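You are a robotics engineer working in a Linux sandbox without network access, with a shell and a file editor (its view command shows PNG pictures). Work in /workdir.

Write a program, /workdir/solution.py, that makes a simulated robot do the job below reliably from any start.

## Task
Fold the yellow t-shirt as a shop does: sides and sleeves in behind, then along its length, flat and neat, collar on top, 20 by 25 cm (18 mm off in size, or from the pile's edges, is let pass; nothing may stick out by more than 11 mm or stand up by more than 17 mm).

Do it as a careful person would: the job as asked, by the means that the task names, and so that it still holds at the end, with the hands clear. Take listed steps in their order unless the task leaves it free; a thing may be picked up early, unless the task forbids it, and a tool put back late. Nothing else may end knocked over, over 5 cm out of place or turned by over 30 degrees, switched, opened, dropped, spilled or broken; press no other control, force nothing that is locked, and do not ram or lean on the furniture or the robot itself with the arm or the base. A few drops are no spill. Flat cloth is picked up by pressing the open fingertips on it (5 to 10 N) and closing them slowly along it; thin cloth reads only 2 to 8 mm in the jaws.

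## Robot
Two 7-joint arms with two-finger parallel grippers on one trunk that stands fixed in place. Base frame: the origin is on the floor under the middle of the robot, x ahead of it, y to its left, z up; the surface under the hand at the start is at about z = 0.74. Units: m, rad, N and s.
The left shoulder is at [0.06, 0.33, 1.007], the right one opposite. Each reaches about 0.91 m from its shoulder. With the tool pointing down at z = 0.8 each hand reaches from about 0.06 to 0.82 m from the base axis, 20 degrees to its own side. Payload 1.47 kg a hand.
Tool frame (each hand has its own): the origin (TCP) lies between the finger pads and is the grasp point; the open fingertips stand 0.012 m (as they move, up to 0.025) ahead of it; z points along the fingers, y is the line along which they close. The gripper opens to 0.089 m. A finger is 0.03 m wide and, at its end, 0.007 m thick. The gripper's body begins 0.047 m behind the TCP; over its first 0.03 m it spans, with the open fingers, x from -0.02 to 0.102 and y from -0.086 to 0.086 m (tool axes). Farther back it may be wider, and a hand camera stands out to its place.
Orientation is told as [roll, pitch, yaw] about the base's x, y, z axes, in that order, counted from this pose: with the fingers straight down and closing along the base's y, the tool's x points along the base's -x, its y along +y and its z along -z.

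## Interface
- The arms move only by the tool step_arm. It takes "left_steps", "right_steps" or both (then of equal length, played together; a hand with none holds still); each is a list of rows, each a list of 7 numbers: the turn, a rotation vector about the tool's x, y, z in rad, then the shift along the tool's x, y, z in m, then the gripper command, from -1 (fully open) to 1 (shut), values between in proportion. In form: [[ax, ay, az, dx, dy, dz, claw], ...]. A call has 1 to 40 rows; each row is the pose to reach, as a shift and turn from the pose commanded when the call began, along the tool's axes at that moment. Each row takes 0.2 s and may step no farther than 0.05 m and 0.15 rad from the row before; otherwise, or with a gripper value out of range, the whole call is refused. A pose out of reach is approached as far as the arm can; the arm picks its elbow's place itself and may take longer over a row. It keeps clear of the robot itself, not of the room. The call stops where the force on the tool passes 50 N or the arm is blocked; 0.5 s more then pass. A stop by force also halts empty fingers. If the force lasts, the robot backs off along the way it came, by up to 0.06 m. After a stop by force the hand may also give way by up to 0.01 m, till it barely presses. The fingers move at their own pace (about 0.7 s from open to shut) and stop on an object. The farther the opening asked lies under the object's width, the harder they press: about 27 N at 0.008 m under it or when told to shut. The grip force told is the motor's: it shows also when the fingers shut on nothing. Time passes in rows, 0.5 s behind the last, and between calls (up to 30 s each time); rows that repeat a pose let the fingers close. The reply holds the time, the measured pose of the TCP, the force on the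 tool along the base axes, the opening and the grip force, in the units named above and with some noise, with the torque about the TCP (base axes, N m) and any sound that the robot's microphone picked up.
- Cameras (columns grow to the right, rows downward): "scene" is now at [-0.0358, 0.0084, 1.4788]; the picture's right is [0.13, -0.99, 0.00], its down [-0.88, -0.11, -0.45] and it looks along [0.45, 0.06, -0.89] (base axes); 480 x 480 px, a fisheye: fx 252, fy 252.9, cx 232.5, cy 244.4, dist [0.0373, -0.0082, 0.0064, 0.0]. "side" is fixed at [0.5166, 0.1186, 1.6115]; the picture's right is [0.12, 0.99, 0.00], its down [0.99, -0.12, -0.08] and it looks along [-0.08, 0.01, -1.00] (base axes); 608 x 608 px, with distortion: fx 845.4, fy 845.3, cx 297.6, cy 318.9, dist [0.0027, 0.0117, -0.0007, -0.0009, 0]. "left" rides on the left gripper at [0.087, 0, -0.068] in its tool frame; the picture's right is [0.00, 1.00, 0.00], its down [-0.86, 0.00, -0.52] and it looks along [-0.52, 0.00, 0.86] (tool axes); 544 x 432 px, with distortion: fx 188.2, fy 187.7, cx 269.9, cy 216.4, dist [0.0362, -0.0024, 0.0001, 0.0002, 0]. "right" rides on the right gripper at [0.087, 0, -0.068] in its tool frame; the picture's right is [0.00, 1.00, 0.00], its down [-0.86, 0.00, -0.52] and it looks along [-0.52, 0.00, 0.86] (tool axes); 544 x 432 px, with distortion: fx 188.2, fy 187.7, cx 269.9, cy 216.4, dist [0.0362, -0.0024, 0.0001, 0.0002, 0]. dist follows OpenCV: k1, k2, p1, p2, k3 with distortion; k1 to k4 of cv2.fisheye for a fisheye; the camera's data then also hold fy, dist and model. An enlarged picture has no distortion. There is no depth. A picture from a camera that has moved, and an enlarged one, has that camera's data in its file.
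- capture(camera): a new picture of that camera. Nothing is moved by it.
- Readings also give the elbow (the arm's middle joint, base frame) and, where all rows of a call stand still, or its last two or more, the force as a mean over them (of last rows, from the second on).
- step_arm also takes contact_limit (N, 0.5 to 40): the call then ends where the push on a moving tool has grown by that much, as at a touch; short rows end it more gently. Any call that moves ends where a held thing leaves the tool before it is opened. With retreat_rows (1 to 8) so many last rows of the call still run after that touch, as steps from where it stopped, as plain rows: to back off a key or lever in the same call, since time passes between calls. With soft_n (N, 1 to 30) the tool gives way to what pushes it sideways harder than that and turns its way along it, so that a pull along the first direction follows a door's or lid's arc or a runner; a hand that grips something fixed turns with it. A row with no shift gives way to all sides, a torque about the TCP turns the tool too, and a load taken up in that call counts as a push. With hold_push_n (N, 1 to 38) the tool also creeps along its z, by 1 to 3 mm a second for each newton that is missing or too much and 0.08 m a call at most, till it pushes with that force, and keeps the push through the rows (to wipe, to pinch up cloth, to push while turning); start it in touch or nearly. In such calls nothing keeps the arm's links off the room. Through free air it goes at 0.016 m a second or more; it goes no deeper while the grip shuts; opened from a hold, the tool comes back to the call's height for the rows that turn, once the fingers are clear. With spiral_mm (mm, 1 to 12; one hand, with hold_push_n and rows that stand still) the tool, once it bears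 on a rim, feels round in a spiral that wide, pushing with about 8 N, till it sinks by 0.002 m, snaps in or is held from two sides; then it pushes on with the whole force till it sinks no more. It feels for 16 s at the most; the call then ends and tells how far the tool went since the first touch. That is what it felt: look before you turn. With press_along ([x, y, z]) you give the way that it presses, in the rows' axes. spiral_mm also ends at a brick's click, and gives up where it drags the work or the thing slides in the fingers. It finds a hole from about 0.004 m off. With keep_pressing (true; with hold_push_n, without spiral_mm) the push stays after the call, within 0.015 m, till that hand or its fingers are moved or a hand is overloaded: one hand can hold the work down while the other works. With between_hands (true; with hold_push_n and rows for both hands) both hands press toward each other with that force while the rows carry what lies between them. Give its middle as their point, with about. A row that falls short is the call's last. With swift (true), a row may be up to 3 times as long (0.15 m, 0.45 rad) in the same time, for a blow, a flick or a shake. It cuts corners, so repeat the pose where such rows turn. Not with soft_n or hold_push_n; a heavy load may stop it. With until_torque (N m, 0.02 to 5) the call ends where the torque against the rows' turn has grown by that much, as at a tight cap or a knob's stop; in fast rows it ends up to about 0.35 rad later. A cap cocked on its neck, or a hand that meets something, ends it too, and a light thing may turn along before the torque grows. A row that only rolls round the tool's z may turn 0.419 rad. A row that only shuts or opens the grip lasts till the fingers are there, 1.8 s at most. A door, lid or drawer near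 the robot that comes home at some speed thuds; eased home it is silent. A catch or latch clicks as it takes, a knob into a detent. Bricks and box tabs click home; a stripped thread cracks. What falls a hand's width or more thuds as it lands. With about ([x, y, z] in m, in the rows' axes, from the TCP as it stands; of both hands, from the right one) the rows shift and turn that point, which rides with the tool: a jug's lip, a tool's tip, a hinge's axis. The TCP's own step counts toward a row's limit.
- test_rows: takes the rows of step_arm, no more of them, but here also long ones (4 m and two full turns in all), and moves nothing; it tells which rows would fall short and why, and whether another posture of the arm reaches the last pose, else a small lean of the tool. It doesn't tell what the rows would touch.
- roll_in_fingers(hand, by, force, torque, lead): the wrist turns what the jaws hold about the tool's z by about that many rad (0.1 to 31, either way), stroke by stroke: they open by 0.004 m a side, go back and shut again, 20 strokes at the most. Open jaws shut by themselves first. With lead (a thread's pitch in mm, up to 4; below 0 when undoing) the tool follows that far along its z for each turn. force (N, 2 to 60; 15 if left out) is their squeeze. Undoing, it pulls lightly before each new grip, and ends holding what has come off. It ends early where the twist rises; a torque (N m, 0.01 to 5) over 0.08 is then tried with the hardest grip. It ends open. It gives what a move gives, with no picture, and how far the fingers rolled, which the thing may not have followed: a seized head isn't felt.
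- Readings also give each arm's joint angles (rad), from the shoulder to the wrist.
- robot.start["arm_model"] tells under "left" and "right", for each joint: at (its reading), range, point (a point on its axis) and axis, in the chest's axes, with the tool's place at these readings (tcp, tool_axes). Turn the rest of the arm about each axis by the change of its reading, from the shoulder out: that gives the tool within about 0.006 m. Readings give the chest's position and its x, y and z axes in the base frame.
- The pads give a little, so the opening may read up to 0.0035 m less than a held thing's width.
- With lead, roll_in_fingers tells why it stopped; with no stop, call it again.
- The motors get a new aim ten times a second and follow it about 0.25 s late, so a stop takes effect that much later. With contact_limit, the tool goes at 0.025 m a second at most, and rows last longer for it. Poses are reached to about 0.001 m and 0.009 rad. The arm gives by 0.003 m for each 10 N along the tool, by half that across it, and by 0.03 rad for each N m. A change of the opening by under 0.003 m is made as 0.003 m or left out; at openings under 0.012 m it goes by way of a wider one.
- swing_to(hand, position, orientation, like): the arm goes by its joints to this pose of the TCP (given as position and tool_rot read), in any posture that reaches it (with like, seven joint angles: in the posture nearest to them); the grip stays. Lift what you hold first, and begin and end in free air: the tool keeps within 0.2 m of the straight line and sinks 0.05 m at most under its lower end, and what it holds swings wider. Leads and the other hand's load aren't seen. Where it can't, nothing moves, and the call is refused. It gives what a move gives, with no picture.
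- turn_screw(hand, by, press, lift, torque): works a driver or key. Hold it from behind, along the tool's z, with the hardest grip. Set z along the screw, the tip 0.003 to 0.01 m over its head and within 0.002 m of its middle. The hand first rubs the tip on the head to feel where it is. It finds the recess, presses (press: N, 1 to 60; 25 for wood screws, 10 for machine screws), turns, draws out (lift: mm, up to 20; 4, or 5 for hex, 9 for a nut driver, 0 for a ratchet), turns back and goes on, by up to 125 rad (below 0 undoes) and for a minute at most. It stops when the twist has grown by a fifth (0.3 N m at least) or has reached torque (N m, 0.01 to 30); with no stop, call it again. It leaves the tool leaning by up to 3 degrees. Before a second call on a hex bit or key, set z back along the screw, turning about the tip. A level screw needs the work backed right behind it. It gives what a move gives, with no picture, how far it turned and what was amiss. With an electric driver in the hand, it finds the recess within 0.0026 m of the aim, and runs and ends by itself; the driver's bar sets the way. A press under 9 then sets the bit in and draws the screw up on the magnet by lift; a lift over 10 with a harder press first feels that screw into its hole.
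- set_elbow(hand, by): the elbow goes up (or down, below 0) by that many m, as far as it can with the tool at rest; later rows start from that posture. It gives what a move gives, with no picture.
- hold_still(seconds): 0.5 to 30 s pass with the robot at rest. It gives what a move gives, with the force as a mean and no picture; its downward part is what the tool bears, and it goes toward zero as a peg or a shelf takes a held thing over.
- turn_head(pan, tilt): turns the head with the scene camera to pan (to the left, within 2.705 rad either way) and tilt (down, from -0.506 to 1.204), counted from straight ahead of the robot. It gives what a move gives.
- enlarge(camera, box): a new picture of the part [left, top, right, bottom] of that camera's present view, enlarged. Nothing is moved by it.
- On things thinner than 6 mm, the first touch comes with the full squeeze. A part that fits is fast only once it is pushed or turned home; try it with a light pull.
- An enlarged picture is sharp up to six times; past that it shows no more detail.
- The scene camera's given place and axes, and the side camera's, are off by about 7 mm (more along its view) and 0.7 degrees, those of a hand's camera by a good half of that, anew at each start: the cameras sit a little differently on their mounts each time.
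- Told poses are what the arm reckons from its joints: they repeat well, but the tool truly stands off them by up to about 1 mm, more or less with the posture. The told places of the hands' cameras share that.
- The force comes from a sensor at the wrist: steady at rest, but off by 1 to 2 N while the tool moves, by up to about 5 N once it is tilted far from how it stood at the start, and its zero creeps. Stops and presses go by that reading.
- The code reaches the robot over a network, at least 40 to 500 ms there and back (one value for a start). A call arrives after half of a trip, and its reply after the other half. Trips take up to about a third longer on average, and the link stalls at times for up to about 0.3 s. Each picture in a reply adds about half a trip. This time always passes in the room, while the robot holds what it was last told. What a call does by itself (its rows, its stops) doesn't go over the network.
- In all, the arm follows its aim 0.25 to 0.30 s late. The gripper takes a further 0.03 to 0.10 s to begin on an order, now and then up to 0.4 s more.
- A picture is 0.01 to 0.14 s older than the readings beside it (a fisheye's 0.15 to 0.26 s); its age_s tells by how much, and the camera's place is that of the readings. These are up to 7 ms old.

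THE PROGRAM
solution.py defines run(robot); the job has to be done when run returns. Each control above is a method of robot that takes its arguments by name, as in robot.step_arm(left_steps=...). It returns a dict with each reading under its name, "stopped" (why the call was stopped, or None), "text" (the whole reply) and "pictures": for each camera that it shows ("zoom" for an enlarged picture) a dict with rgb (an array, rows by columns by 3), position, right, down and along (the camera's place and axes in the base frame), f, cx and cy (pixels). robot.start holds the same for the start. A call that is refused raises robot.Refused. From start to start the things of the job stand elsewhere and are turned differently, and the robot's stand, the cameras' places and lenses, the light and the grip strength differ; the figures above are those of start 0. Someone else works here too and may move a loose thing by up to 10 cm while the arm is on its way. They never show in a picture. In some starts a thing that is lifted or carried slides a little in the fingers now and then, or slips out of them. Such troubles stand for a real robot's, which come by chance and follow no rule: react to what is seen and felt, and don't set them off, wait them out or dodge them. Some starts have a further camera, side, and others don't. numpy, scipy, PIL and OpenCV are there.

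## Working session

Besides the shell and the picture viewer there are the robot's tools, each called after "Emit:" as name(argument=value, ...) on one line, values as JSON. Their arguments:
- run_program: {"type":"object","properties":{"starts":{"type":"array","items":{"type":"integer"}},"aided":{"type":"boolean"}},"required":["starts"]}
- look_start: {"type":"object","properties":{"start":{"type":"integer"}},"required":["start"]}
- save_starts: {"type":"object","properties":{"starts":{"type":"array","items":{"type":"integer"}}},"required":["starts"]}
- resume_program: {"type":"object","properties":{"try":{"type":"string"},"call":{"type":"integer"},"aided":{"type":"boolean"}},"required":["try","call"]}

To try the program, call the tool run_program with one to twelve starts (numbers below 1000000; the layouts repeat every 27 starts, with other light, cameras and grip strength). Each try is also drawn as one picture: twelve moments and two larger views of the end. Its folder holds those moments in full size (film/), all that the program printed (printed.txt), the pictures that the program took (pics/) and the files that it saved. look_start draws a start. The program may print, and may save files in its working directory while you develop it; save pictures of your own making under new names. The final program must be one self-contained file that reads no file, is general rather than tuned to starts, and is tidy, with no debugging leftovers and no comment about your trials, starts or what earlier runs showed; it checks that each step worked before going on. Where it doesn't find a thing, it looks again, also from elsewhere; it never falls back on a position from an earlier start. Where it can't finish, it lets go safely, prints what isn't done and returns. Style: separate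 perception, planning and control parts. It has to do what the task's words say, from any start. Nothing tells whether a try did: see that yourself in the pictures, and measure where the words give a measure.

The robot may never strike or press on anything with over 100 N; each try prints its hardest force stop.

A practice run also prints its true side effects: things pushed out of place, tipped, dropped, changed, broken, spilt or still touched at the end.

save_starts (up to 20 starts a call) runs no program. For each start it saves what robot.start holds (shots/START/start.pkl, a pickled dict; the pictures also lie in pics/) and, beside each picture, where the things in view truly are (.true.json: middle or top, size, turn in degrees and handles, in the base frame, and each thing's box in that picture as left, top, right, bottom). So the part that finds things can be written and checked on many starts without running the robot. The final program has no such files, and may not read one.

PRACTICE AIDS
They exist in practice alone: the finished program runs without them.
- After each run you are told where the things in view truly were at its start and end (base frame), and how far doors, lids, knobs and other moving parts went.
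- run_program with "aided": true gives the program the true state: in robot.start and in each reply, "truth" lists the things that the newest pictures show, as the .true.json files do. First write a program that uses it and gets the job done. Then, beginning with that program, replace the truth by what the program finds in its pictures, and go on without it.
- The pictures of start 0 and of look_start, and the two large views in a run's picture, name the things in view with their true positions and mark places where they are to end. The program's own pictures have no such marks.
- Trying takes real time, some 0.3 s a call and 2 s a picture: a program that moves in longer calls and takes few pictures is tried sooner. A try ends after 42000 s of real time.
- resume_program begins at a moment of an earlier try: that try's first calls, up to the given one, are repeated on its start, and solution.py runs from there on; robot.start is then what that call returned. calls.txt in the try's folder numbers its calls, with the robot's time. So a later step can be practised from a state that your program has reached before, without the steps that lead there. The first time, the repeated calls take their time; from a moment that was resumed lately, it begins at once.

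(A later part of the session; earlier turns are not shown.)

```bash
cd /workdir; cat src/a_head.py src/b_views.py src/c_outline.py
```

```text
"""Fold a t-shirt as a shop does, with two arms and the cameras on the head and hands.

The heap is opened by hanging it from its corners. Taken by a shoulder and a hem
corner, the shirt is laid face down, which also folds one side in. The other side is
folded over it, and last the collar end over the hem end.

Parts: perception (pictures to outlines), planning (outlines to poses), control (poses
to robot calls) and the job itself. Units are m, rad and N, in the robot's base frame.
"""
from dataclasses import dataclass

import cv2
import numpy as np
from scipy.ndimage import gaussian_filter1d, maximum_filter1d
from scipy.optimize import least_squares
from scipy.spatial import cKDTree
from scipy.spatial.transform import Rotation

HANDS = ("left", "right")
SIDE = {"left": 1, "right": -1}
OTHER = {"left": "right", "right": "left"}
NOMINAL_TABLE_Z = 0.74
FOLDED_WIDTH, FOLDED_LENGTH = 0.20, 0.25
SIZE_TOLERANCE, STICK_OUT_TOLERANCE = 0.018, 0.011


class Setback(Exception):
    """A step did not work; the shirt has to be looked at afresh."""


def unit(v):
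    v = np.asarray(v, float)
    return v / (np.linalg.norm(v, axis=-1, keepdims=True) + 1e-12)


def heading(angle):
    return np.array([np.cos(angle), np.sin(angle)])


def angle_of(v):
    return float(np.arctan2(v[1], v[0]))


def turn_2d(angle):
    return np.column_stack([heading(angle), heading(angle + np.pi / 2)])


def wrap(angle, period=2 * np.pi):
    return (angle + period / 2) % period - period / 2


def distance(a, b):
    return np.linalg.norm(np.asarray(a) - np.asarray(b), axis=-1)


# ======================================================================================
# Perception
# ======================================================================================

def project(picture, points):
    """Pixels at which base-frame points show in a picture."""
    offset = np.asarray(points, float) - picture["position"]
    x, y, z = (offset @ np.asarray(picture[axis]) for axis in ("right", "down", "along"))
    k = picture.get("dist")
    if picture.get("model") == "fisheye":
        radius = np.hypot(x, y) + 1e-12
        angle = np.arctan2(radius, z)
        scale = angle * np.polyval([*k[::-1], 1.0], angle ** 2) / radius
        u, v = x * scale, y * scale
    else:
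        u, v = x / np.maximum(z, 1e-3), y / np.maximum(z, 1e-3)
        if k is not None:
            r2 = np.minimum(u * u + v * v, 6.0)
            gain = np.polyval([k[4], k[1], k[0], 1.0], r2)
            u, v = (u * gain + 2 * k[2] * u * v + k[3] * (r2 + 2 * u * u),
                    v * gain + 2 * k[3] * u * v + k[2] * (r2 + 2 * v * v))
    return np.stack([picture["f"] * u + picture["cx"],
                     picture.get("fy", picture["f"]) * v + picture["cy"]], -1)


def camera_axes(picture):
    return np.column_stack([picture[axis] for axis in ("right", "down", "along")])


def corrected(picture, mount_error):
    """The picture with its camera turned and shifted on its mount (in its own axes)."""
    axes = camera_axes(picture)
    right, down, along = (axes @ Rotation.from_rotvec(mount_error[:3]).as_matrix()).T
    return dict(picture, right=right, down=down, along=along,
                position=picture["position"] + axes @ mount_error[3:])


def largest_part(mask):
    count, labels, stats, _ = cv2.connectedComponentsWithStats(mask.astype(np.uint8))
    if count < 2:
        return np.zeros(mask.shape, bool)
    return labels == 1 + np.argmax(stats[1:, cv2.CC_STAT_AREA])


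def morph(mask, operation, size):
    kernel = cv2.getStructuringElement(cv2.MORPH_ELLIPSE, (size, size))
    return cv2.morphologyEx(mask.astype(np.uint8), operation, kernel) > 0


class TopView:
    """A picture redrawn as a map of a level plane: rows run along x, columns along y."""

    def __init__(self, picture, z, centre, half_size, cell=0.002):
        self.cell = cell
        self.origin = np.asarray(centre[:2], float) - half_size
        rows, columns = np.broadcast_to(2 * np.asarray(half_size) / cell, 2).astype(int)
        xy = self.place(np.moveaxis(np.indices((rows, columns)), 0, -1))
        pixels = project(picture, np.dstack([xy, np.full((rows, columns), z)])).astype(np.float32)
        self.rgb = cv2.remap(picture["rgb"], pixels, None, cv2.INTER_LINEAR)
        smooth = cv2.GaussianBlur(self.rgb.astype(np.float32), (0, 0), 0.8)
        red, green, blue = np.moveaxis(smooth, -1, 0)
        total = red + green + blue + 20
        self.yellow = ((green - blue) / total > 0.17) & (green > 0.55 * red) & (total > 100)
        self.red = ((red - green) / total > 0.27) & (total > 100)
        self.blueness = (blue - red) / total
        self.mat = (self.blueness > 0.04) & (total > 130)

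    def place(self, cells):
        return self.origin + np.asarray(cells, float) * self.cell

    def sample(self, layer, points):
        cells = np.round((np.asarray(points) - self.origin) / self.cell).astype(int)
        cells = np.clip(cells, 0, np.array(layer.shape) - 1)
        return layer[cells[..., 0], cells[..., 1]]


@dataclass
class Table:
    near: float
    far: float
    z: float = NOMINAL_TABLE_Z


def find_table(picture):
    """The table's near and far edges, roughly, or None."""
    view = TopView(picture, NOMINAL_TABLE_Z, (0.75, 0.0), (0.65, 0.9), cell=0.004)
    top = view.place(np.argwhere(largest_part(morph(view.mat, cv2.MORPH_OPEN, 5))))
    if len(top) * view.cell ** 2 < 0.2:
        return None
    return Table(*np.percentile(top[:, 0], [0.5, 99.5]))


def table_edge_points(picture, table, edge_x, outward):
    """Points of the mat's near (outward -1) or far (+1) edge, as this picture places them."""
    view = TopView(picture, table.z, (edge_x, picture["position"][1]), (0.07, 0.4), cell=0.001)
    points = []
    for column in range(5, view.mat.shape[1] - 5, 10):
        profile = view.blueness[:, column - 3:column + 4].mean(1)
        drop = -outward * gaussian_filter1d(profile, 2.5, order=1)
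        row = 12 + int(np.argmax(drop[12:-12]))
        inside, outside = profile[row - 8 * outward], profile[row + 8 * outward]
        if inside > 0.04 and outside < -0.04 and not view.yellow[row + 8 * outward, column]:
            points.append([*view.place((row, column)), table.z])
    return np.reshape(points, (-1, 3))


def calibrate_mounts(pictures, table):
    """How each hand's camera sits on its mount: all views must agree on the table's edges.

    Returns the mount errors by hand and the table with its edges refined."""
    sights = []
    for hand, picture in pictures:
        for edge, (edge_x, outward) in enumerate([(table.near, -1), (table.far, 1)]):
            points = table_edge_points(picture, table, edge_x, outward)
            if len(points) >= 12:
                rays = (points - picture["position"]) @ camera_axes(picture)
                sights.append((HANDS.index(hand), edge, picture, rays))
    spread = np.tile([0.007] * 3 + [0.004] * 3, 2)

    def misfit(x):
        parts = [x[:12] / spread, (x[12:14] - [table.near, table.far]) / 0.05, x[14:] / 0.05]
        for hand, edge, picture, rays in sights:
            camera = corrected(picture, x[6 * hand:6 * hand + 6])
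            rays, eye = rays @ camera_axes(camera).T, camera["position"]
            hits = eye + rays * (table.z - eye[2]) / rays[:, 2:]
            off = hits[:, 0] - x[12 + edge] - x[14 + edge] * hits[:, 1]
            parts.append(off / (0.003 + 0.006 * distance(hits, eye)))
        return np.concatenate(parts)

    first = np.r_[np.zeros(12), table.near, table.far, 0, 0]
    x = least_squares(misfit, first, loss="soft_l1", x_scale=0.01).x
    if np.abs(x[:12] / spread).max() > 4:
        x = first
    return {"left": x[:6], "right": x[6:12]}, Table(x[12], x[13], table.z)


def resample(polygon, spacing):
    """Evenly spaced points of a closed polygon, counter-clockwise, with outward normals."""
    polygon = np.asarray(polygon, float)
    if cv2.contourArea(polygon.astype(np.float32), True) < 0:
        polygon = polygon[::-1]
    closed = np.vstack([polygon, polygon[:1]])
    run = np.r_[0, np.cumsum(distance(closed[1:], closed[:-1]))]
    marks = np.linspace(0, run[-1], max(8, int(run[-1] / spacing)), endpoint=False)
    points = np.column_stack([np.interp(marks, run, axis) for axis in closed.T])
    tangents = unit(gaussian_filter1d(points, 0.006 / spacing, axis=0, order=1, mode="wrap"))
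    return points, tangents[:, ::-1] * [1, -1]


@dataclass
class Corner:
    point: np.ndarray
    outward: np.ndarray
    bend: float


class Outline:
    """The shirt's border in one view. Only where the table shows beside it is it `sure`."""
    SPACING = 0.004

    def __init__(self, view, mask):
        contours, _ = cv2.findContours(mask.astype(np.uint8), cv2.RETR_EXTERNAL,
                                       cv2.CHAIN_APPROX_NONE)
        border = max(contours, key=len)
        self.view = view
        self.mask = cv2.fillPoly(np.zeros(mask.shape, np.uint8), [border], 1) > 0
        self.filling = view.place(np.argwhere(self.mask))
        self.area = len(self.filling) * view.cell ** 2
        self.centre = self.filling.mean(0)
        self.points, self.normals = resample(view.place(border[:, 0, ::-1]), self.SPACING)
        self.sure = np.any([view.sample(view.mat, self.points + gap * self.normals)
                            for gap in (0.005, 0.009, 0.014)], axis=0)

    def corners(self, least_bend=0.6):
        """Places where the border bends outward sharply."""
        before = unit(self.points - np.roll(self.points, 7, 0))
        after = unit(np.roll(self.points, -7, 0) - self.points)
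        bend = np.arctan2(before[:, 0] * after[:, 1] - before[:, 1] * after[:, 0],
                          (before * after).sum(1))
        peaks = (bend == maximum_filter1d(bend, 13, mode="wrap")) & (bend > least_bend)
        clear = ~maximum_filter1d(~self.sure, 5, mode="wrap")
        return [Corner(self.points[i], unit(before[i] - after[i]), bend[i])
                for i in np.flatnonzero(peaks & clear)]

    def corner_near(self, point, radius, least_bend=0.6):
        near = [c for c in self.corners(least_bend) if distance(c.point, point) < radius]
        return min(near, key=lambda c: distance(c.point, point), default=None)

    def crossing(self, point, outward, radius):
        """Where the line through a point along `outward` leaves the shirt, or None."""
        along, across = ((self.points - point) @ turn_2d(angle_of(outward))).T
        near = (self.sure & (np.abs(across) < 0.012) & (np.abs(along) < radius)
                & (self.normals @ outward > 0.3))
        return point + outward * np.median(along[near]) if near.any() else None

    def print_place(self):
        """The middle of the red print, if it shows."""
        inner = morph(self.mask, cv2.MORPH_ERODE, 9)
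        red = np.argwhere(morph(self.view.red & inner, cv2.MORPH_OPEN, 2))
        if len(red) * self.view.cell ** 2 < 2e-4:
            return None
        return self.view.place(np.median(red, axis=0))


def find_outline(picture, z, centre, half_size, cell=0.002):
    view = TopView(picture, z, centre, half_size, cell)
    mask = morph(morph(view.yellow, cv2.MORPH_OPEN, 3), cv2.MORPH_CLOSE, 3)
    mask = largest_part(mask | (view.red & morph(mask, cv2.MORPH_CLOSE, 41)))
    return Outline(view, mask) if mask.sum() * cell ** 2 > 0.001 else None


# The shirt's pattern: u across from its middle, v along from the top of the collar.
HALF_PATTERN = np.array([(0.0, 0.012), (0.05, 0.0), (0.06, 0.016), (0.162, 0.06), (0.256, 0.14),
                         (0.19, 0.222), (0.165, 0.2), (0.168, 0.452), (0.0, 0.456)])
NECK, SHOULDER, SLEEVE_TIP, CUFF, ARMPIT, HEM_CORNER = HALF_PATTERN[2:8]
PATTERN, PATTERN_NORMALS = resample(np.vstack([HALF_PATTERN, HALF_PATTERN[-2:0:-1] * [-1, 1]]), 0.008)


@dataclass
class Fit:
    """The pattern laid over an outline, and which of its points the outline bears out."""
    angle: float
    origin: np.ndarray
    matched: np.ndarray

    def direction(self, uv):
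        return np.asarray(uv, float) @ turn_2d(self.angle).T

    def place(self, uv):
        return self.origin + self.direction(uv)

    def local(self, xy):
        return (np.asarray(xy) - self.origin) @ turn_2d(self.angle)

    @property
    def far_side(self):
        """The sign of u on the side away from the robot."""
        return 1 if np.cos(self.angle) > 0 else -1

    def share(self, side, u_range, v_range):
        """How much of that stretch of the pattern's border is borne out."""
        u, v = PATTERN[:, 0] * side, PATTERN[:, 1]
        part = (u_range[0] <= u) & (u <= u_range[1]) & (v_range[0] <= v) & (v <= v_range[1])
        return self.matched[part].mean()


def refine_fit(points, normals, angle, origin):
    """Pull the pattern onto border points that are near and face the same way."""
    tree = cKDTree(np.hstack([points, 0.022 * normals]))
    for radius in (0.03, 0.025, 0.02, 0.02, 0.016, 0.016, 0.016):
        turn = turn_2d(angle)
        placed, facing = origin + PATTERN @ turn.T, PATTERN_NORMALS @ turn.T
        gap, nearest = tree.query(np.hstack([placed, 0.022 * facing]))
        matched = gap < radius
        arm, normal = placed[matched] - origin, facing[matched]
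        slopes = np.column_stack([normal, arm[:, 0] * normal[:, 1] - arm[:, 1] * normal[:, 0]])
        misses = ((points[nearest[matched]] - placed[matched]) * normal).sum(1)
        step = np.linalg.solve(slopes.T @ slopes + np.diag([0.5, 0.5, 0.02]), slopes.T @ misses)
        origin, angle = origin + step[:2], angle + step[2]
    return Fit(wrap(angle), origin, matched)


def fit_pattern(outline):
    """The best placing of the pattern on a shirt that lies at least partly flat, or None."""
    points, normals = outline.points[outline.sure], outline.normals[outline.sure]
    if len(points) < 30:
        return None
    guesses = []
    for angle in np.arange(-np.pi, np.pi, 0.1):
        turn = turn_2d(angle)
        i, j = np.nonzero(PATTERN_NORMALS @ turn.T @ normals[::2].T > 0.96)
        origins = points[::2][j] - PATTERN[i] @ turn.T - outline.centre
        votes, xs, ys = np.histogram2d(*origins.T, bins=80, range=[(-0.6, 0.6)] * 2)
        votes = cv2.GaussianBlur(votes, (3, 3), 0.7)
        row, column = np.unravel_index(np.argmax(votes), votes.shape)
        guesses.append((votes.max(), angle, outline.centre + [xs[row], ys[column]] + 0.0075))
    guesses.sort(key=lambda guess: -guess[0])
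    fits = [refine_fit(points, normals, angle, origin) for _, angle, origin in guesses[:14]]
    return max(fits, key=lambda fit: fit.matched.sum())


@dataclass
class Box:
    """A rectangle about a folded shirt; `along` points from the collar's end to the other."""
    centre: np.ndarray
    along: np.ndarray
    width: float
    length: float
    stick_out: float

    @property
    def across(self):
        """Square to `along`, away from the robot."""
        across = self.along[::-1] * [1, -1]
        return across if across[0] > 0 else -across


def fit_box(outline, rough_along):
    """The rectangle that the long sides of a folded shirt run along."""
    angle = angle_of(rough_along)
    for _ in range(3):
        local = (outline.points - outline.centre) @ turn_2d(angle)
        facing = outline.normals @ heading(angle + np.pi / 2)
        sides = [local[side * facing > 0.85] for side in (-1, 1)]
        if min(map(len, sides)) < 10:
            return None
        angle += np.mean([np.polyfit(*side.T, 1)[0] for side in sides])
    low, high = (np.median(side[:, 1]) for side in sides)
    first, last = np.percentile(local[:, 0], [1, 99])
    centre = outline.centre + turn_2d(angle) @ [(first + last) / 2, (low + high) / 2]
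    stick_out = max(local[:, 1].max() - high, low - local[:, 1].min())
    return Box(centre, heading(angle), high - low, last - first, stick_out)
```

```bash
cd /workdir; cat src/d_poses.py src/e_grips.py
```

```text
# ======================================================================================
# Planning
# ======================================================================================
# A pose is [x, y, z, yaw, lean x, lean y, opening]. x, y, z lie midway between the
# fingertips. At yaw 0 the fingers close along y and the camera is on the far side. The
# lean is the level direction in which the fingers point, times their angle from plumb.

YAW, LEAN, OPENING = 3, slice(4, 6), 6
FULL_OPENING, PINCH_OPENING = 0.089, 0.045
FINGERS_DOWN = np.diag([1.0, -1.0, -1.0])
CAMERA_IN_TOOL = np.array([0.087, 0.0, -0.068])
WRIST_REACH, MOST_LEAN = 0.63, 0.95


def tool_axes(pose):
    lean = Rotation.from_rotvec([pose[5], -pose[4], 0.0])
    return (lean * Rotation.from_rotvec([0.0, 0.0, pose[YAW]])).as_matrix() @ FINGERS_DOWN


def tips_ahead(opening):
    """How far the fingertips stand ahead of the TCP; they swing on links."""
    return np.sqrt(0.055 ** 2 - (opening / 2 - 0.0089) ** 2) - 0.030


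def tcp_of(pose):
    return pose[:3] - tool_axes(pose)[:, 2] * tips_ahead(pose[OPENING])


def shoulder_of(hand):
    return np.array([0.06, 0.33 * SIDE[hand], 1.007])


def bearing(hand, point):
    return angle_of(np.asarray(point[:2]) - shoulder_of(hand)[:2])


def in_reach(hand, pose, spare=0.0):
    fingers = tool_axes(pose)[:, 2]
    wrist = tcp_of(pose) - 0.247 * fingers - shoulder_of(hand)
    axial = wrist @ fingers
    return np.hypot(axial, np.linalg.norm(wrist - axial * fingers) - 0.076) < WRIST_REACH - spare


def make_pose(xy, z, yaw=0.0, lean=(0.0, 0.0), opening=0.0):
    return np.array([*xy[:2], z, yaw, *lean, opening], float)


def shifted(pose, xy=(0.0, 0.0), up=0.0, opening=None):
    moved = pose + [*xy, up, 0, 0, 0, 0]
    if opening is not None:
        moved[OPENING] = opening
    return moved


def leaned(hand, pose, direction=None, spare=0.0):
    """The pose, leaned just enough (away from the shoulder by default) to be in reach, or None."""
    direction = heading(bearing(hand, pose)) if direction is None else direction
    pose = pose.copy()
    while not in_reach(hand, pose, spare):
        pose[LEAN] += 0.02 * direction
        if np.linalg.norm(pose[LEAN]) > MOST_LEAN:
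            return None
    return pose


def reachable(hand, pose, spare=0.012):
    """The pose, leaned and if need be drawn toward the robot until it is in reach."""
    for _ in range(50):
        found = leaned(hand, pose, spare=spare)
        if found is not None:
            return found
        pose = shifted(pose, -0.01 * heading(bearing(hand, pose)))
    raise Setback("a pose is out of reach")


def park_pose(hand):
    return make_pose((0.42, 0.50 * SIDE[hand]), 1.03, opening=FULL_OPENING)


def view_pose(hand, centre, camera_z):
    """Puts the hand's camera over a place, with the fingers out of the way."""
    pose = make_pose(centre, camera_z, lean=(0.22, 0.0), opening=FULL_OPENING)
    pose[:3] -= tool_axes(pose) @ (CAMERA_IN_TOOL - [0, 0, tips_ahead(FULL_OPENING)])
    pose[0] = max(pose[0], 0.40)
    while not in_reach(hand, pose, spare=0.012):
        pose = shifted(pose, -0.01 * heading(bearing(hand, pose)))
    return pose


@dataclass
class Grip:
    """A place on the shirt's border to pinch: one finger outside it, one `bite` inside."""
    point: np.ndarray
    outward: np.ndarray
    at_corner: bool = False
    bite: float = 0.026

    @property
    def held(self):
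        """The spot of cloth that ends up at the fingertips."""
        return self.point - self.bite * self.outward


def pinch_pose(hand, grip, table_z):
    """Open fingers set down astride the border, or None if that is out of reach.

    Far from the shoulder the tool has to lean, which it can only do about the line of
    closing; that line is then turned as little as will do."""
    ahead = bearing(hand, grip.point)
    off = wrap(angle_of(grip.outward) + np.pi / 2 - ahead, np.pi)
    for share in np.linspace(1, 0, 11):
        yaw = ahead + share * off
        outward = heading(yaw + np.pi / 2)
        outward *= np.sign(heading(ahead + off + np.pi / 2) @ grip.outward)
        inner = grip.held if share == 1 else grip.point - 0.012 * grip.outward - 0.016 * outward
        pose = make_pose(inner + outward * PINCH_OPENING / 2, table_z, yaw, -0.04 * outward,
                         PINCH_OPENING)
        pose = leaned(hand, pose, heading(yaw), spare=0.008)
        lean = np.inf if pose is None else abs(pose[LEAN] @ heading(yaw))
        if lean < 0.45 + 0.35 * (1 - abs(share * off) / (np.pi / 2)):
            return shifted(pose, up=0.010 * np.sin(lean))
    return None


def closing_line(pose, grip):
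    """The level direction from the inner finger to the outer one."""
    line = heading(pose[YAW] + np.pi / 2)
    return line if line @ (pose[:2] - grip.held) > 0 else -line


def hover_pose(hand, pinch):
    return reachable(hand, shifted(pinch, up=0.085))


def pair_routes(waypoints):
    """Routes for both hands from (middle, line from the right to the left hand, yaws)."""
    return {hand: [reachable(hand, make_pose(place, place[2], yaws[hand]))
                   for middle, line, yaws in waypoints
                   for place in [middle + SIDE[hand] * line / 2]] for hand in HANDS}


def middle_and_line(poses):
    return (poses["left"][:3] + poses["right"][:3]) / 2, poses["left"][:3] - poses["right"][:3]


def plan_hoist(poses, goal):
    """From any two holds to side by side about `goal`, as far apart as before."""
    middle, line = middle_and_line(poses)
    waypoints = []
    for rise, share in ((0.2, 0.0), (0.55, 0.33), (0.85, 0.66), (1.0, 1.0)):
        angle = angle_of(line) + share * (np.pi / 2 - angle_of(line))
        waypoints.append((middle + (goal - middle) * [share, share, rise],
                          np.r_[np.linalg.norm(line) * heading(angle), 0.0],
                          {hand: (1 - share) * poses[hand][YAW] for hand in HANDS}))
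    return pair_routes(waypoints)


def plan_lay(poses, end_x, table_z, drop):
    """Toward the robot and down, so that cloth hanging by `drop` is drawn out on the table."""
    middle, line = middle_and_line(poses)
    profile = ((0.0, drop + 0.02), (0.22, 0.86 * drop), (0.55, 0.44 * drop), (0.85, 0.06), (1.0, 0.018))
    return pair_routes([(np.array([middle[0] + share * (end_x - middle[0]), middle[1], table_z + height]),
                         line * [0, 1, 0], dict.fromkeys(HANDS, 0.0)) for share, height in profile])


def plan_arc(hand, pose, landing, height, yaw):
    """Carries a held edge over a fold line to `landing` (x, y, z), turning the hand to `yaw`."""
    route = []
    for angle in np.linspace(0, np.pi, 9)[1:]:
        share = (1 - np.cos(angle)) / 2
        place = pose[:3] + share * (landing - pose[:3]) + [0, 0, height * np.sin(angle)]
        route.append(reachable(hand, make_pose(place, place[2], pose[YAW] + share * (yaw - pose[YAW]),
                                               (1 - share) * pose[LEAN])))
    return route


def mirrored(point, line_point, normal):
    return point - 2 * ((point - line_point) @ normal) * normal


NEAR_HAND_LEAN = 0.6
END_LEAN = (0.17, 0.5)


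def plan_end_pinches(grips, far_hand, table_z):
    """Pinches side by side on the strip's end; the near hand leans in under the far one's arm."""
    pinches = {}
    for hand, grip in grips.items():
        pose = None if grip is None else pinch_pose(hand, grip, table_z)
        if pose is None:
            raise Setback("the collar's end is out of reach")
        if hand != far_hand:
            lean = pose[LEAN] @ heading(pose[YAW])
            pose[LEAN] += max(NEAR_HAND_LEAN - lean, 0.0) * heading(pose[YAW])
            pose[2] = table_z + 0.010 * np.sin(max(lean, NEAR_HAND_LEAN))
        pinches[hand] = pose
    return pinches


def plan_end_arc(hand, pose, landing, height, is_far):
    route = plan_arc(hand, pose, landing, height, 0.0 if not is_far else pose[YAW])
    if not is_far:
        for share, waypoint in zip(np.linspace(0, 1, len(route)), route):
            waypoint[LEAN] = (1 - share) * pose[LEAN] + share * np.array([END_LEAN[0], -END_LEAN[1] * SIDE[hand]])
            waypoint[:] = reachable(hand, waypoint)
    return route


SHOULDER_U = 0.14  # where a shoulder is held to hang the shirt by one side


def corner_grip(corner):
    return Grip(corner.point, corner.outward, at_corner=True, bite=0.03)


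def by_hand(grips):
    return dict(zip(HANDS, sorted(grips, key=lambda grip: -grip.point[1])))


def outermost_grip(outline, table):
    """The hand and the grip for the corner that sticks out of a heap the most."""
    def merit(corner):
        return distance(corner.point, outline.centre) + 0.03 * corner.bend

    for corner in sorted(outline.corners(0.4), key=merit, reverse=True):
        for hand in sorted(HANDS, key=lambda hand: -SIDE[hand] * corner.point[1]):
            grip = corner_grip(corner)
            if corner.point[0] > table.near + 0.01 and pinch_pose(hand, grip, table.z) is not None:
                return hand, grip
    raise Setback("no corner of the shirt is in reach")


def trailing_corner(outline, start, way):
    """The corner that trails the farthest behind `start` along `way`."""
    corners = [c for c in outline.corners(0.5) if (c.point - start) @ way > 0.15]
    if not corners:
        raise Setback("no trailing corner shows")
    return max(corners, key=lambda c: (c.point - start) @ way + 0.02 * c.bend)


def edge_grip(outline, point, outward, radius):
    border = outline.crossing(point, outward, radius)
    return None if border is None else Grip(border, outward)


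def shoulder_grip(outline, fit, side, u=SHOULDER_U):
    place = (u * side, np.interp(u, *HALF_PATTERN[2:5].T))
    return edge_grip(outline, fit.place(place), fit.direction((0, -1)), 0.045)


def hem_grip(outline, fit, side, u):
    return edge_grip(outline, fit.place((u * side, HEM_CORNER[1])), fit.direction((0, 1)), 0.03)


def hem_corner_grip(outline, fit, side):
    corner = outline.corner_near(fit.place(HEM_CORNER * [side, 1]), 0.075)
    return corner and corner_grip(corner)


def partner_grip(outline, fit, held):
    """With a hem corner in hand at `held`, the grip on that side's shoulder if it shows."""
    if fit is None or fit.matched.mean() < 0.33:
        return None
    u, v = fit.local(held)
    side = np.sign(u)
    if distance((abs(u), v), HEM_CORNER) < 0.07 and fit.share(side, (0.03, 0.3), (0.0, 0.14)) > 0.5:
        return shoulder_grip(outline, fit, side)
    return None


def sleeve_grip(outline, fit):
    """On the far sleeve's upper edge, close to its tip."""
    flip = np.array([fit.far_side, 1])
    edge = unit(SLEEVE_TIP - SHOULDER)
    return edge_grip(outline, fit.place((SLEEVE_TIP - 0.02 * edge) * flip),
                     fit.direction(edge[::-1] * [1, -1] * flip), 0.035)


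def far_side_shows(outline, fit):
    """Whether the far shoulder and hem corner can be told, with the body spread between them."""
    return (fit is not None and abs(np.cos(fit.angle)) > 0.7 and outline.area > 0.095
            and fit.matched.mean() > 0.36 and fit.share(fit.far_side, (0.0, 0.3), (0.0, 0.5)) > 0.5
            and hem_corner_grip(outline, fit, fit.far_side) is not None
            and shoulder_grip(outline, fit, fit.far_side) is not None)


def far_side_is_flat(fit):
    return (fit.share(fit.far_side, (0.03, 0.17), (0.0, 0.07)) > 0.6
            and fit.share(fit.far_side, (0.17, 0.3), (0.06, 0.22)) > 0.55
            and fit.share(fit.far_side, (0.06, 0.2), (0.40, 0.5)) > 0.6)


def near_fold(outline, fit):
    """A point of the near side's fold line and its normal (away from the robot), or None."""
    local = fit.local(outline.points) * [-fit.far_side, 1]
    border = local[outline.sure & (local[:, 0] > 0) & (local[:, 1] > 0.07) & (local[:, 1] < 0.42)]
    if len(border) < 50:
        return None
    line = np.polyfit(border[:, 1], border[:, 0], 1)
    ends = np.array([(np.polyval(line, v), v) for v in (0.07, 0.42)])
    bulge = border[:, 0] - np.polyval(line, border[:, 1])
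    if np.abs(ends[:, 0] - FOLDED_WIDTH / 2).max() > 0.03 or np.abs(bulge).max() > 0.02:
        return None
    first, last = fit.place(ends * [-fit.far_side, 1])
    normal = unit(last - first)[::-1] * [1, -1]
    return (first + last) / 2, normal * np.sign(normal[0])


def is_strip(box):
    """Whether both sides are folded in and the length is still to be folded."""
    return (box is not None and abs(box.width - FOLDED_WIDTH) < 0.035
            and abs(box.length - HEM_CORNER[1]) < 0.04 and box.stick_out < 0.025)


def is_pile(box):
    return (box is not None and abs(box.width - FOLDED_WIDTH) < 0.05
            and abs(box.length - FOLDED_LENGTH) < 0.05)
```

```bash
cd /workdir; cat src/f_control.py src/g_job.py
```

```text
# ======================================================================================
# Control
# ======================================================================================

class Arms:
    """Plays routes of poses through step_arm and keeps track of what was commanded."""
    READY_JOINTS = (-0.2, -0.3, 0.0, 2.0, 0.0, 1.4, 0.0)
    REPORTED_AXES = np.diag([-1.0, 1.0, -1.0])
    STIFFNESS = 1500.0

    def __init__(self, robot):
        self.robot = robot
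        self.reading = robot.start
        self.pose = {hand: self.measured_pose(hand, 0.0, FULL_OPENING) for hand in HANDS}

    def force(self, hand):
        return np.array(self.reading[hand + "_force"], float)

    def holds_cloth(self, hand):
        return self.pose[hand][OPENING] == 0 and self.reading[hand + "_grip_width"] > 0.0007

    def measured_pose(self, hand, near_yaw, opening):
        axes = Rotation.from_euler("xyz", self.reading[hand + "_tool_rot"]).as_matrix() @ self.REPORTED_AXES
        fingers = axes[:, 2]
        lean = unit(fingers[:2]) * np.arccos(np.clip(-fingers[2], -1, 1))
        upright = Rotation.from_rotvec([-lean[1], lean[0], 0.0]).apply(axes[:, 0])
        tips = self.reading[hand + "_position"] + fingers * tips_ahead(opening)
        return make_pose(tips, tips[2], near_yaw + wrap(angle_of(upright) - near_yaw), lean, opening)

    def swing_home(self, hand):
        """To the parking pose, in a posture that leaves every joint room to move."""
        pose = park_pose(hand)
        turn = Rotation.from_matrix(tool_axes(pose) @ self.REPORTED_AXES).as_euler("xyz")
        self.reading = self.robot.swing_to(hand=hand, position=tcp_of(pose).tolist(),
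                                           orientation=turn.tolist(), like=list(self.READY_JOINTS))
        self.pose[hand] = self.measured_pose(hand, 0.0, self.pose[hand][OPENING])

    def rows(self, hand, poses):
        origin, axes = tcp_of(self.pose[hand]), tool_axes(self.pose[hand])
        return [[*Rotation.from_matrix(axes.T @ tool_axes(pose)).as_rotvec().tolist(),
                 *((tcp_of(pose) - origin) @ axes).tolist(),
                 float(np.clip(1 - 2 * pose[OPENING] / FULL_OPENING, -1, 1))] for pose in poses]

    def subdivide(self, routes, step, finger_step):
        """Row by row poses that take the hands through their waypoints together."""
        poses = {hand: [self.pose[hand]] for hand in routes}
        for leg in range(max(map(len, routes.values()))):
            ends = {hand: (poses[hand][-1], reachable(hand, route[min(leg, len(route) - 1)], 0.0))
                    for hand, route in routes.items()}
            need = max(max(distance(a[:3], b[:3]) / step, distance(tcp_of(a), tcp_of(b)) / 0.046,
                           distance(a[3:6], b[3:6]) / 0.135, abs(a[OPENING] - b[OPENING]) / finger_step)
                       for a, b in ends.values())
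            for hand, (a, b) in ends.items():
                poses[hand] += list(np.linspace(a, b, max(1, int(np.ceil(need - 1e-6))) + 1)[1:])
        return {hand: rows[1:] for hand, rows in poses.items()}

    def move(self, routes, step=0.046, finger_step=1.0, contact_limit=None):
        """Returns whether the move ended at a touch; any other stop is a Setback."""
        poses = self.subdivide(routes, step, finger_step)
        options = {} if contact_limit is None else {"contact_limit": contact_limit}
        for first in range(0, len(next(iter(poses.values()))), 40):
            batch = {hand: rows[first:first + 40] for hand, rows in poses.items()}
            self.reading = self.robot.step_arm(
                **{hand + "_steps": self.rows(hand, rows) for hand, rows in batch.items()}, **options)
            stopped = self.reading["stopped"]
            for hand, rows in batch.items():
                aim = rows[-1]
                actual = self.measured_pose(hand, aim[YAW], aim[OPENING])
                if distance(actual[:3], aim[:3]) > 0.02 or distance(actual[3:6], aim[3:6]) > 0.1:
                    stopped = stopped or "an arm fell short of its pose"
                self.pose[hand] = aim
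            if stopped:
                for hand in batch:
                    self.pose[hand] = self.measured_pose(hand, *self.pose[hand][[YAW, OPENING]])
                if contact_limit is None:
                    raise Setback(str(stopped))
                return True
        return False

    def feel_table(self, hand, xy):
        """The height at which the fingertips meet the table, or None."""
        over = make_pose(xy, NOMINAL_TABLE_Z + 0.03, opening=PINCH_OPENING)
        self.move({hand: [shifted(over, up=0.06), over]})
        touched = self.move({hand: [shifted(over, up=-0.06)]}, step=0.003, contact_limit=4.0)
        height = self.pose[hand][2]
        self.move({hand: [shifted(over, up=0.06), park_pose(hand)]})
        return height if touched else None

    def pinch(self, pinches, lines):
        """Presses the open fingertips down and shuts them toward the inner finger."""
        free = {hand: self.force(hand)[2] for hand in pinches}
        self.move({hand: [shifted(pose, up=0.012), shifted(pose, up=0.004), shifted(pose, up=-0.002)]
                   for hand, pose in pinches.items()})
        routes = {}
        for hand in pinches:
            push = self.force(hand)[2] - free[hand]
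            ease = np.clip((push - np.clip(push, 5.0, 10.0)) / self.STIFFNESS, -0.003, 0.01)
            pressed = shifted(self.pose[hand], up=ease)
            shut = shifted(pressed, -lines[hand] * PINCH_OPENING / 2, 0.001, opening=0.0)
            routes[hand] = [pressed, shut, shut]
        self.move(routes, finger_step=0.012)
        self.check_holds(pinches)

    def check_holds(self, hands):
        for hand in hands:
            if not self.holds_cloth(hand):
                raise Setback(f"the {hand} hand holds no cloth")

    def release(self, wipes, opening=0.04):
        """Opens the hands, slides each by its wipe to smooth the held bit down, and lifts."""
        routes = {}
        for hand, wipe in wipes.items():
            opened = shifted(self.pose[hand], 0.6 * wipe, 0.002, opening)
            wiped = shifted(opened, 0.4 * wipe, 0.003)
            routes[hand] = [opened, wiped, reachable(hand, shifted(wiped, up=0.10))]
        self.move(routes, finger_step=0.014)

    def park(self, hands=HANDS):
        routes = {hand: [park_pose(hand)] for hand in hands
                  if distance(self.pose[hand], park_pose(hand)) > 0.02}
        if routes:
            self.move(routes)
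        for hand in hands:
            if np.abs(np.subtract(self.reading[hand + "_joint angles"], self.READY_JOINTS)).max() > 1.3:
                self.swing_home(hand)


class Eyes:
    """Takes pictures and turns them into outlines."""

    def __init__(self, robot):
        self.robot = robot
        self.mounts = {}

    def picture(self, camera):
        picture = self.robot.capture(camera=camera)["pictures"][camera]
        return corrected(picture, self.mounts.get(camera, np.zeros(6)))

    def enlarged(self, camera, box):
        picture = self.robot.enlarge(camera=camera, box=list(box))["pictures"]["zoom"]
        return corrected(picture, self.mounts.get(camera, np.zeros(6)))

    def from_head(self, table):
        centre = ((table.near + table.far) / 2, 0.0)
        return find_outline(self.picture("scene"), table.z + 0.01, centre, (0.5, 0.9), cell=0.003)

    def from_above(self, hand, centre, z):
        return find_outline(self.enlarged(hand, (95, 15, 445, 293)), z, centre, 0.42)

    def close_up(self, hand, centre, z):
        return find_outline(self.picture(hand), z, centre, 0.11, cell=0.001)


# ======================================================================================
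# The job
# ======================================================================================

class Folder:
    """Looks at the shirt, does the step that its state calls for, and looks again."""
    MOST_STEPS, MOST_SECONDS = 24, 900
    HEM_BY_CORNER = False
    FOLD_U = 0.108
    SIDE_ARC = 0.65
    SIDE_ALLOWANCE = 0.010
    LENGTH_ARC = 0.13
    ONE_HAND = False
    OVERHANG = 0.015

    def __init__(self, robot):
        self.robot = robot
        self.arms = Arms(robot)
        self.eyes = Eyes(robot)
        self.table = None
        self.along = None  # from the collar to the hem, once the shirt lies face down

    # ---- getting ready and looking

    def go_home(self):
        first, second = sorted(HANDS, key=lambda hand: -SIDE[hand] * self.arms.pose[hand][1])
        waiting = [first, second]
        for hand in (first, second, first):
            if hand in waiting:
                try:
                    self.arms.swing_home(hand)
                    waiting.remove(hand)
                except self.robot.Refused:
                    pass
        self.arms.park()

    def search_with_head(self, find):
        for pan, tilt in ((0.0, 0.9), (0.5, 0.9), (-0.5, 0.9), (0.0, 1.2), (0.0, 0.6)):
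            self.robot.turn_head(pan=pan, tilt=tilt)
            found = find()
            if found is not None:
                return found
        raise Setback("the table or the shirt is not to be seen")

    def prepare(self):
        """Finds the table, feels its height and calibrates the hands' cameras on its edges."""
        self.go_home()
        table = self.search_with_head(lambda: find_table(self.eyes.picture("scene")))
        heap = self.search_with_head(lambda: self.eyes.from_head(table))
        x = max(table.near + 0.1, 0.42)
        hand = "right" if heap.centre[1] > 0 else "left"
        table.z = self.arms.feel_table(hand, (x, 0.36 * SIDE[hand])) or table.z
        pictures = []
        for ahead, height, yaw, lean in ((0.08, 0.33, 1.2, 0.0), (0.0, 0.15, 1.2, 0.0), (0.0, 0.15, 0.0, 0.3),
                                         (0.0, 0.15, -1.2, 0.0), (0.08, 0.33, -1.2, 0.0), (0.08, 0.36, 0.0, 0.5)):
            self.arms.move({hand: [reachable(hand, make_pose(
                (x + ahead, 0.32 * SIDE[hand]), table.z + height, yaw * SIDE[hand], (lean, 0.0),
                FULL_OPENING))] for hand in HANDS})
            pictures += [(hand, self.eyes.picture(hand)) for hand in HANDS]
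        self.eyes.mounts, self.table = calibrate_mounts(pictures, table)

    def look_from_above(self, hand, centre):
        """The shirt's outline by one hand's camera, which moves on if it is off the mark."""
        other = self.arms.pose[OTHER[hand]]
        for _ in range(2):
            aim = np.array(centre)
            aim[1] = SIDE[hand] * max(SIDE[hand] * aim[1], SIDE[hand] * other[1] + 0.28)
            self.arms.move({hand: [view_pose(hand, aim, self.table.z + 0.52)]})
            outline = self.eyes.from_above(hand, centre, self.table.z + 0.005)
            if outline is None:
                break
            if outline.sure.mean() > 0.93 or distance(outline.centre, centre) < 0.07:
                break
            centre = outline.centre
        if outline is None:
            raise Setback("the shirt is not under the camera")
        return outline

    def survey(self):
        """The outline of the shirt lying free."""
        self.arms.park()
        rough = self.eyes.from_head(self.table) or self.search_with_head(lambda: self.eyes.from_head(self.table))
        centre = (rough.points.min(0) + rough.points.max(0)) / 2
        return self.look_from_above("left" if centre[1] > 0 else "right", centre)

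    # ---- taking hold

    def plan_pinches(self, grips):
        if any(grip is None for grip in grips.values()):
            raise Setback("a place to pinch does not show")
        pinches = {hand: pinch_pose(hand, grip, self.table.z) for hand, grip in grips.items()}
        if any(pinch is None for pinch in pinches.values()):
            raise Setback("a place to pinch is out of reach")
        return pinches

    def confirm(self, hand, grip, outline):
        """The grip as the hovering hand sees it; a Setback if the shirt has been moved."""
        close = self.eyes.close_up(hand, grip.point, self.table.z + 0.004)
        if close is None:
            raise Setback("the shirt has been moved")
        near = close.points[close.sure & (distance(close.points, grip.point) < 0.07)]
        if len(near) < 5 or np.median(cKDTree(outline.points).query(near)[0]) > 0.012:
            raise Setback("the shirt has been moved")
        if grip.at_corner:
            corner = close.corner_near(grip.point, 0.02, 0.3)
            point = corner and corner.point
        else:
            point = close.crossing(grip.point, grip.outward, 0.015)
        return grip if point is None else Grip(point, grip.outward, grip.at_corner, grip.bite)

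    def take(self, grips, outline, pinches=None):
        """Pinches the grips; returns by hand the direction from the inner to the outer finger."""
        plan = pinches or self.plan_pinches
        routes = {hand: [park_pose(hand)] for hand in HANDS if not self.arms.holds_cloth(hand)}
        routes.update({hand: [hover_pose(hand, pinch)] for hand, pinch in plan(grips).items()})
        self.arms.move(routes)
        grips = {hand: self.confirm(hand, grip, outline) for hand, grip in grips.items()}
        pinches = plan(grips)
        lines = {hand: closing_line(pinches[hand], grips[hand]) for hand in grips}
        self.arms.pinch(pinches, lines)
        return lines

    def carry(self, routes, **options):
        self.arms.move(routes, **options)
        self.arms.check_holds(routes)

    def pull_taut(self, most):
        """Draws the hands apart until the cloth between them pulls, then eases off."""
        def apart(by):
            return {hand: [reachable(hand, shifted(self.arms.pose[hand], (0, SIDE[hand] * by)))]
                    for hand in HANDS}

        if self.arms.move(apart(most), step=0.005, contact_limit=2.0):
            self.carry(apart(-0.008))

    def release_outward(self, hands):
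        self.arms.release({hand: np.array([0.0, 0.035 * SIDE[hand]]) for hand in hands})

    # ---- opening the heap

    def trail_out(self, hand):
        """Hangs the shirt from one hand and draws it out toward that hand's side."""
        x, z, side = max(self.table.near + 0.17, 0.52), self.table.z, SIDE[hand]
        yaw = bearing(hand, (x, 0.0))
        self.carry({hand: [reachable(hand, pose) for pose in (
            shifted(self.arms.pose[hand], up=0.12), make_pose((x, 0.0), z + 0.42, yaw),
            make_pose((x, -0.02 * side), z + 0.62, yaw), make_pose((x, 0.2 * side), z + 0.33),
            make_pose((x, 0.36 * side), z + 0.10), make_pose((x, 0.43 * side), z + 0.025))]})
        return self.look_from_above(OTHER[hand], (x, 0.08 * side))

    def hang_and_lay(self, end_x, middle_y=0.0, drop=None, slack=0.1):
        """Hangs the shirt from both hands and lays it out toward the robot."""
        span = distance(*(self.arms.pose[hand][:2] for hand in HANDS))
        drop = drop or (0.36 if span > 0.42 else 0.44)
        goal = np.array([0.86, middle_y, self.table.z + drop + 0.03])
        self.carry(plan_hoist(self.arms.pose, goal))
        self.pull_taut(min(slack, max(0.01, (0.6 - span) / 2)))
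        self.carry(plan_lay(self.arms.pose, end_x, self.table.z, drop))

    def take_long_hold(self, outline):
        """Ends with the hands on two corners of the shirt that lie far apart."""
        hand, grip = outermost_grip(outline, self.table)
        self.take({hand: grip}, outline)
        for tries_left in (2, 1, 0):
            outline = self.trail_out(hand)
            held = self.arms.pose[hand][:2]
            corner = trailing_corner(outline, held, np.array([0.0, -SIDE[hand]]))
            if distance(corner.point, held) > 0.41 or not tries_left:
                self.take({OTHER[hand]: corner_grip(corner)}, outline)
                return
            self.release_outward([hand])
            hand = OTHER[hand]
            self.take({hand: corner_grip(corner)}, outline)

    def open_out(self, outline):
        """Swaps one hold after another for the trailing corner, until a whole side trails."""
        self.along = None
        self.take_long_hold(outline)
        end_x = max(self.table.near - 0.02, 0.33)
        for swaps_left in (2, 1, 0):
            self.hang_and_lay(end_x)
            rough = self.eyes.from_head(self.table)
            if rough is None or not swaps_left:
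                break
            tip = rough.points[np.argmax(rough.points[:, 0])]
            kept = "left" if tip[1] > 0 else "right"
            free = OTHER[kept]
            self.release_outward([free])
            outline = self.look_from_above(free, (end_x + 0.22, 0.0))
            fit = fit_pattern(outline)
            if far_side_shows(outline, fit):
                break
            held = self.arms.pose[kept][:2]
            grip = partner_grip(outline, fit, held)
            if grip is None or pinch_pose(free, grip, self.table.z) is None:
                grip = corner_grip(trailing_corner(outline, held, unit([1.0, 0.25 * SIDE[kept]])))
            self.take({free: grip}, outline)
        self.release_outward([hand for hand in HANDS if self.arms.holds_cloth(hand)])

    # ---- folding

    def turn_over(self, outline, fit):
        """Turns the shirt over by its far side, which leaves the other side lying flat."""
        self.along = None
        self.take(by_hand([shoulder_grip(outline, fit, fit.far_side), hem_corner_grip(outline, fit, fit.far_side)]), outline)
        self.hang_and_lay(max(self.table.near + 0.02, 0.36), drop=0.41, slack=0.04)
        self.release_outward(HANDS)

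    def fold_first_side(self, outline, fit):
        """Lays the shirt face down by the far side's fold line; that side falls on its back."""
        shoulder = shoulder_grip(outline, fit, fit.far_side, self.FOLD_U)
        hem = hem_corner_grip(outline, fit, fit.far_side) if self.HEM_BY_CORNER else hem_grip(outline, fit, fit.far_side, self.FOLD_U)
        if shoulder is None or hem is None:
            raise Setback("the far side's fold line does not show")
        collar_side = np.sign(shoulder.point[1] - hem.point[1])
        self.take(by_hand([shoulder, hem]), outline)
        end_x = max(self.table.near + 0.05, 0.45)
        self.hang_and_lay(end_x, 0.1 * collar_side, drop=0.37, slack=0.03)
        self.along = np.array([0.0, -collar_side])
        if self.HEM_BY_CORNER:
            hand = "right" if collar_side > 0 else "left"
            flap = abs(fit.local(hem.held)[0]) - FOLDED_WIDTH / 2
            self.carry({hand: [shifted(self.arms.pose[hand], (-flap, 0), -0.008)]})
            pose = self.arms.pose[hand]
            self.carry({hand: plan_arc(hand, pose, pose[:3] + [2 * flap, 0, 0.004], 0.7 * flap, SIDE[hand] * 0.8)})
        self.release_outward(HANDS)

    def fold_second_side(self, outline, fit, near_point, normal):
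        """Carries the far sleeve and hem corner over a line parallel to the first fold."""
        self.along = fit.direction((0, 1))
        grips = [sleeve_grip(outline, fit), hem_corner_grip(outline, fit, fit.far_side)]
        if any(grip is None for grip in grips):
            raise Setback("the far sleeve or hem corner does not show")
        lines = self.take(by_hand(grips), outline)
        fold, routes = near_point + FOLDED_WIDTH * normal, {}
        for hand in HANDS:
            pose = self.arms.pose[hand]
            landing = mirrored(pose[:2], fold, normal) + self.SIDE_ALLOWANCE * normal
            yaw = pose[YAW] + wrap(angle_of(normal) - angle_of(lines[hand]))
            routes[hand] = plan_arc(hand, pose, np.r_[landing, self.table.z + 0.014],
                                    self.SIDE_ARC * (pose[:2] - fold) @ normal, yaw)
        self.carry(routes, step=0.03)
        self.arms.release(dict.fromkeys(HANDS, -0.035 * normal))

    def fold_length(self, outline, box):
        """Carries the collar's end over to the hem."""
        collar = box.centre - box.along * box.length / 2
        far_hand = "left" if box.along[1] < 0 else "right"
        offsets = {far_hand: 0.0} if self.ONE_HAND else {far_hand: 0.077, OTHER[far_hand]: -0.077}
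        grips = {hand: edge_grip(outline, collar + offset * box.across, -box.along, 0.05)
                 for hand, offset in offsets.items()}
        self.take(grips, outline, lambda grips: plan_end_pinches(grips, far_hand, self.table.z))
        fold, routes = box.centre + box.along * self.OVERHANG / 2, {}
        for hand in grips:
            pose = self.arms.pose[hand]
            landing = np.r_[mirrored(pose[:2], fold, box.along), self.table.z + 0.022]
            routes[hand] = plan_end_arc(hand, pose, landing, self.LENGTH_ARC, hand == far_hand)
        self.carry(routes, step=0.035)
        self.arms.release(dict.fromkeys(grips, 0.04 * box.along))
        self.arms.park([OTHER[far_hand]])

    def face_shows(self, outline):
        return outline.print_place() is not None

    def step(self):
        """Does the next step; returns True when there is none left."""
        outline = self.survey()
        box = None if self.along is None else fit_box(outline, self.along)
        if is_pile(box):
            print(f"folded to {box.width:.3f} by {box.length:.3f} m, stick-out {box.stick_out:.3f}")
            return True
        fit = fit_pattern(outline)
        face_up = self.face_shows(outline)
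        if is_strip(box) and not face_up:
            self.fold_length(outline, box)
        elif not far_side_shows(outline, fit):
            self.open_out(outline)
        elif far_side_is_flat(fit) and face_up:
            self.fold_first_side(outline, fit)
        elif self.along is not None and not face_up and (fold := near_fold(outline, fit)):
            self.fold_second_side(outline, fit, *fold)
        else:
            self.turn_over(outline, fit)
        return False

    def let_go(self):
        """Sets down whatever is held, lifts the hands clear and parks them."""
        arms, table = self.arms, self.table
        empty = [hand for hand in HANDS if not arms.holds_cloth(hand)]
        held = [hand for hand in HANDS if hand not in empty]
        try:
            if empty:
                arms.release(dict.fromkeys(empty, np.zeros(2)))
                arms.move({hand: [park_pose(hand)] for hand in empty})
            if any(arms.pose[hand][2] > table.z + 0.06 for hand in held):
                x = max(table.near + 0.15, 0.5)
                arms.move({hand: [make_pose((x, arms.pose[hand][1] if empty == [] else 0.3 * SIDE[hand]),
                                            table.z + 0.04)] for hand in held})
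        except Setback:
            pass
        try:
            if held:
                arms.release(dict.fromkeys(held, np.zeros(2)))
        except Setback:
            pass
        self.go_home()

    def run(self):
        self.prepare()
        for _ in range(self.MOST_STEPS):
            try:
                if self.step():
                    self.arms.park()
                    return
            except Setback as setback:
                print("Setback:", setback)
                self.let_go()
            if self.arms.reading["t"] > self.MOST_SECONDS:
                break
        print("Not done: the shirt is not folded.")


def run(robot):
    Folder(robot).run()
```

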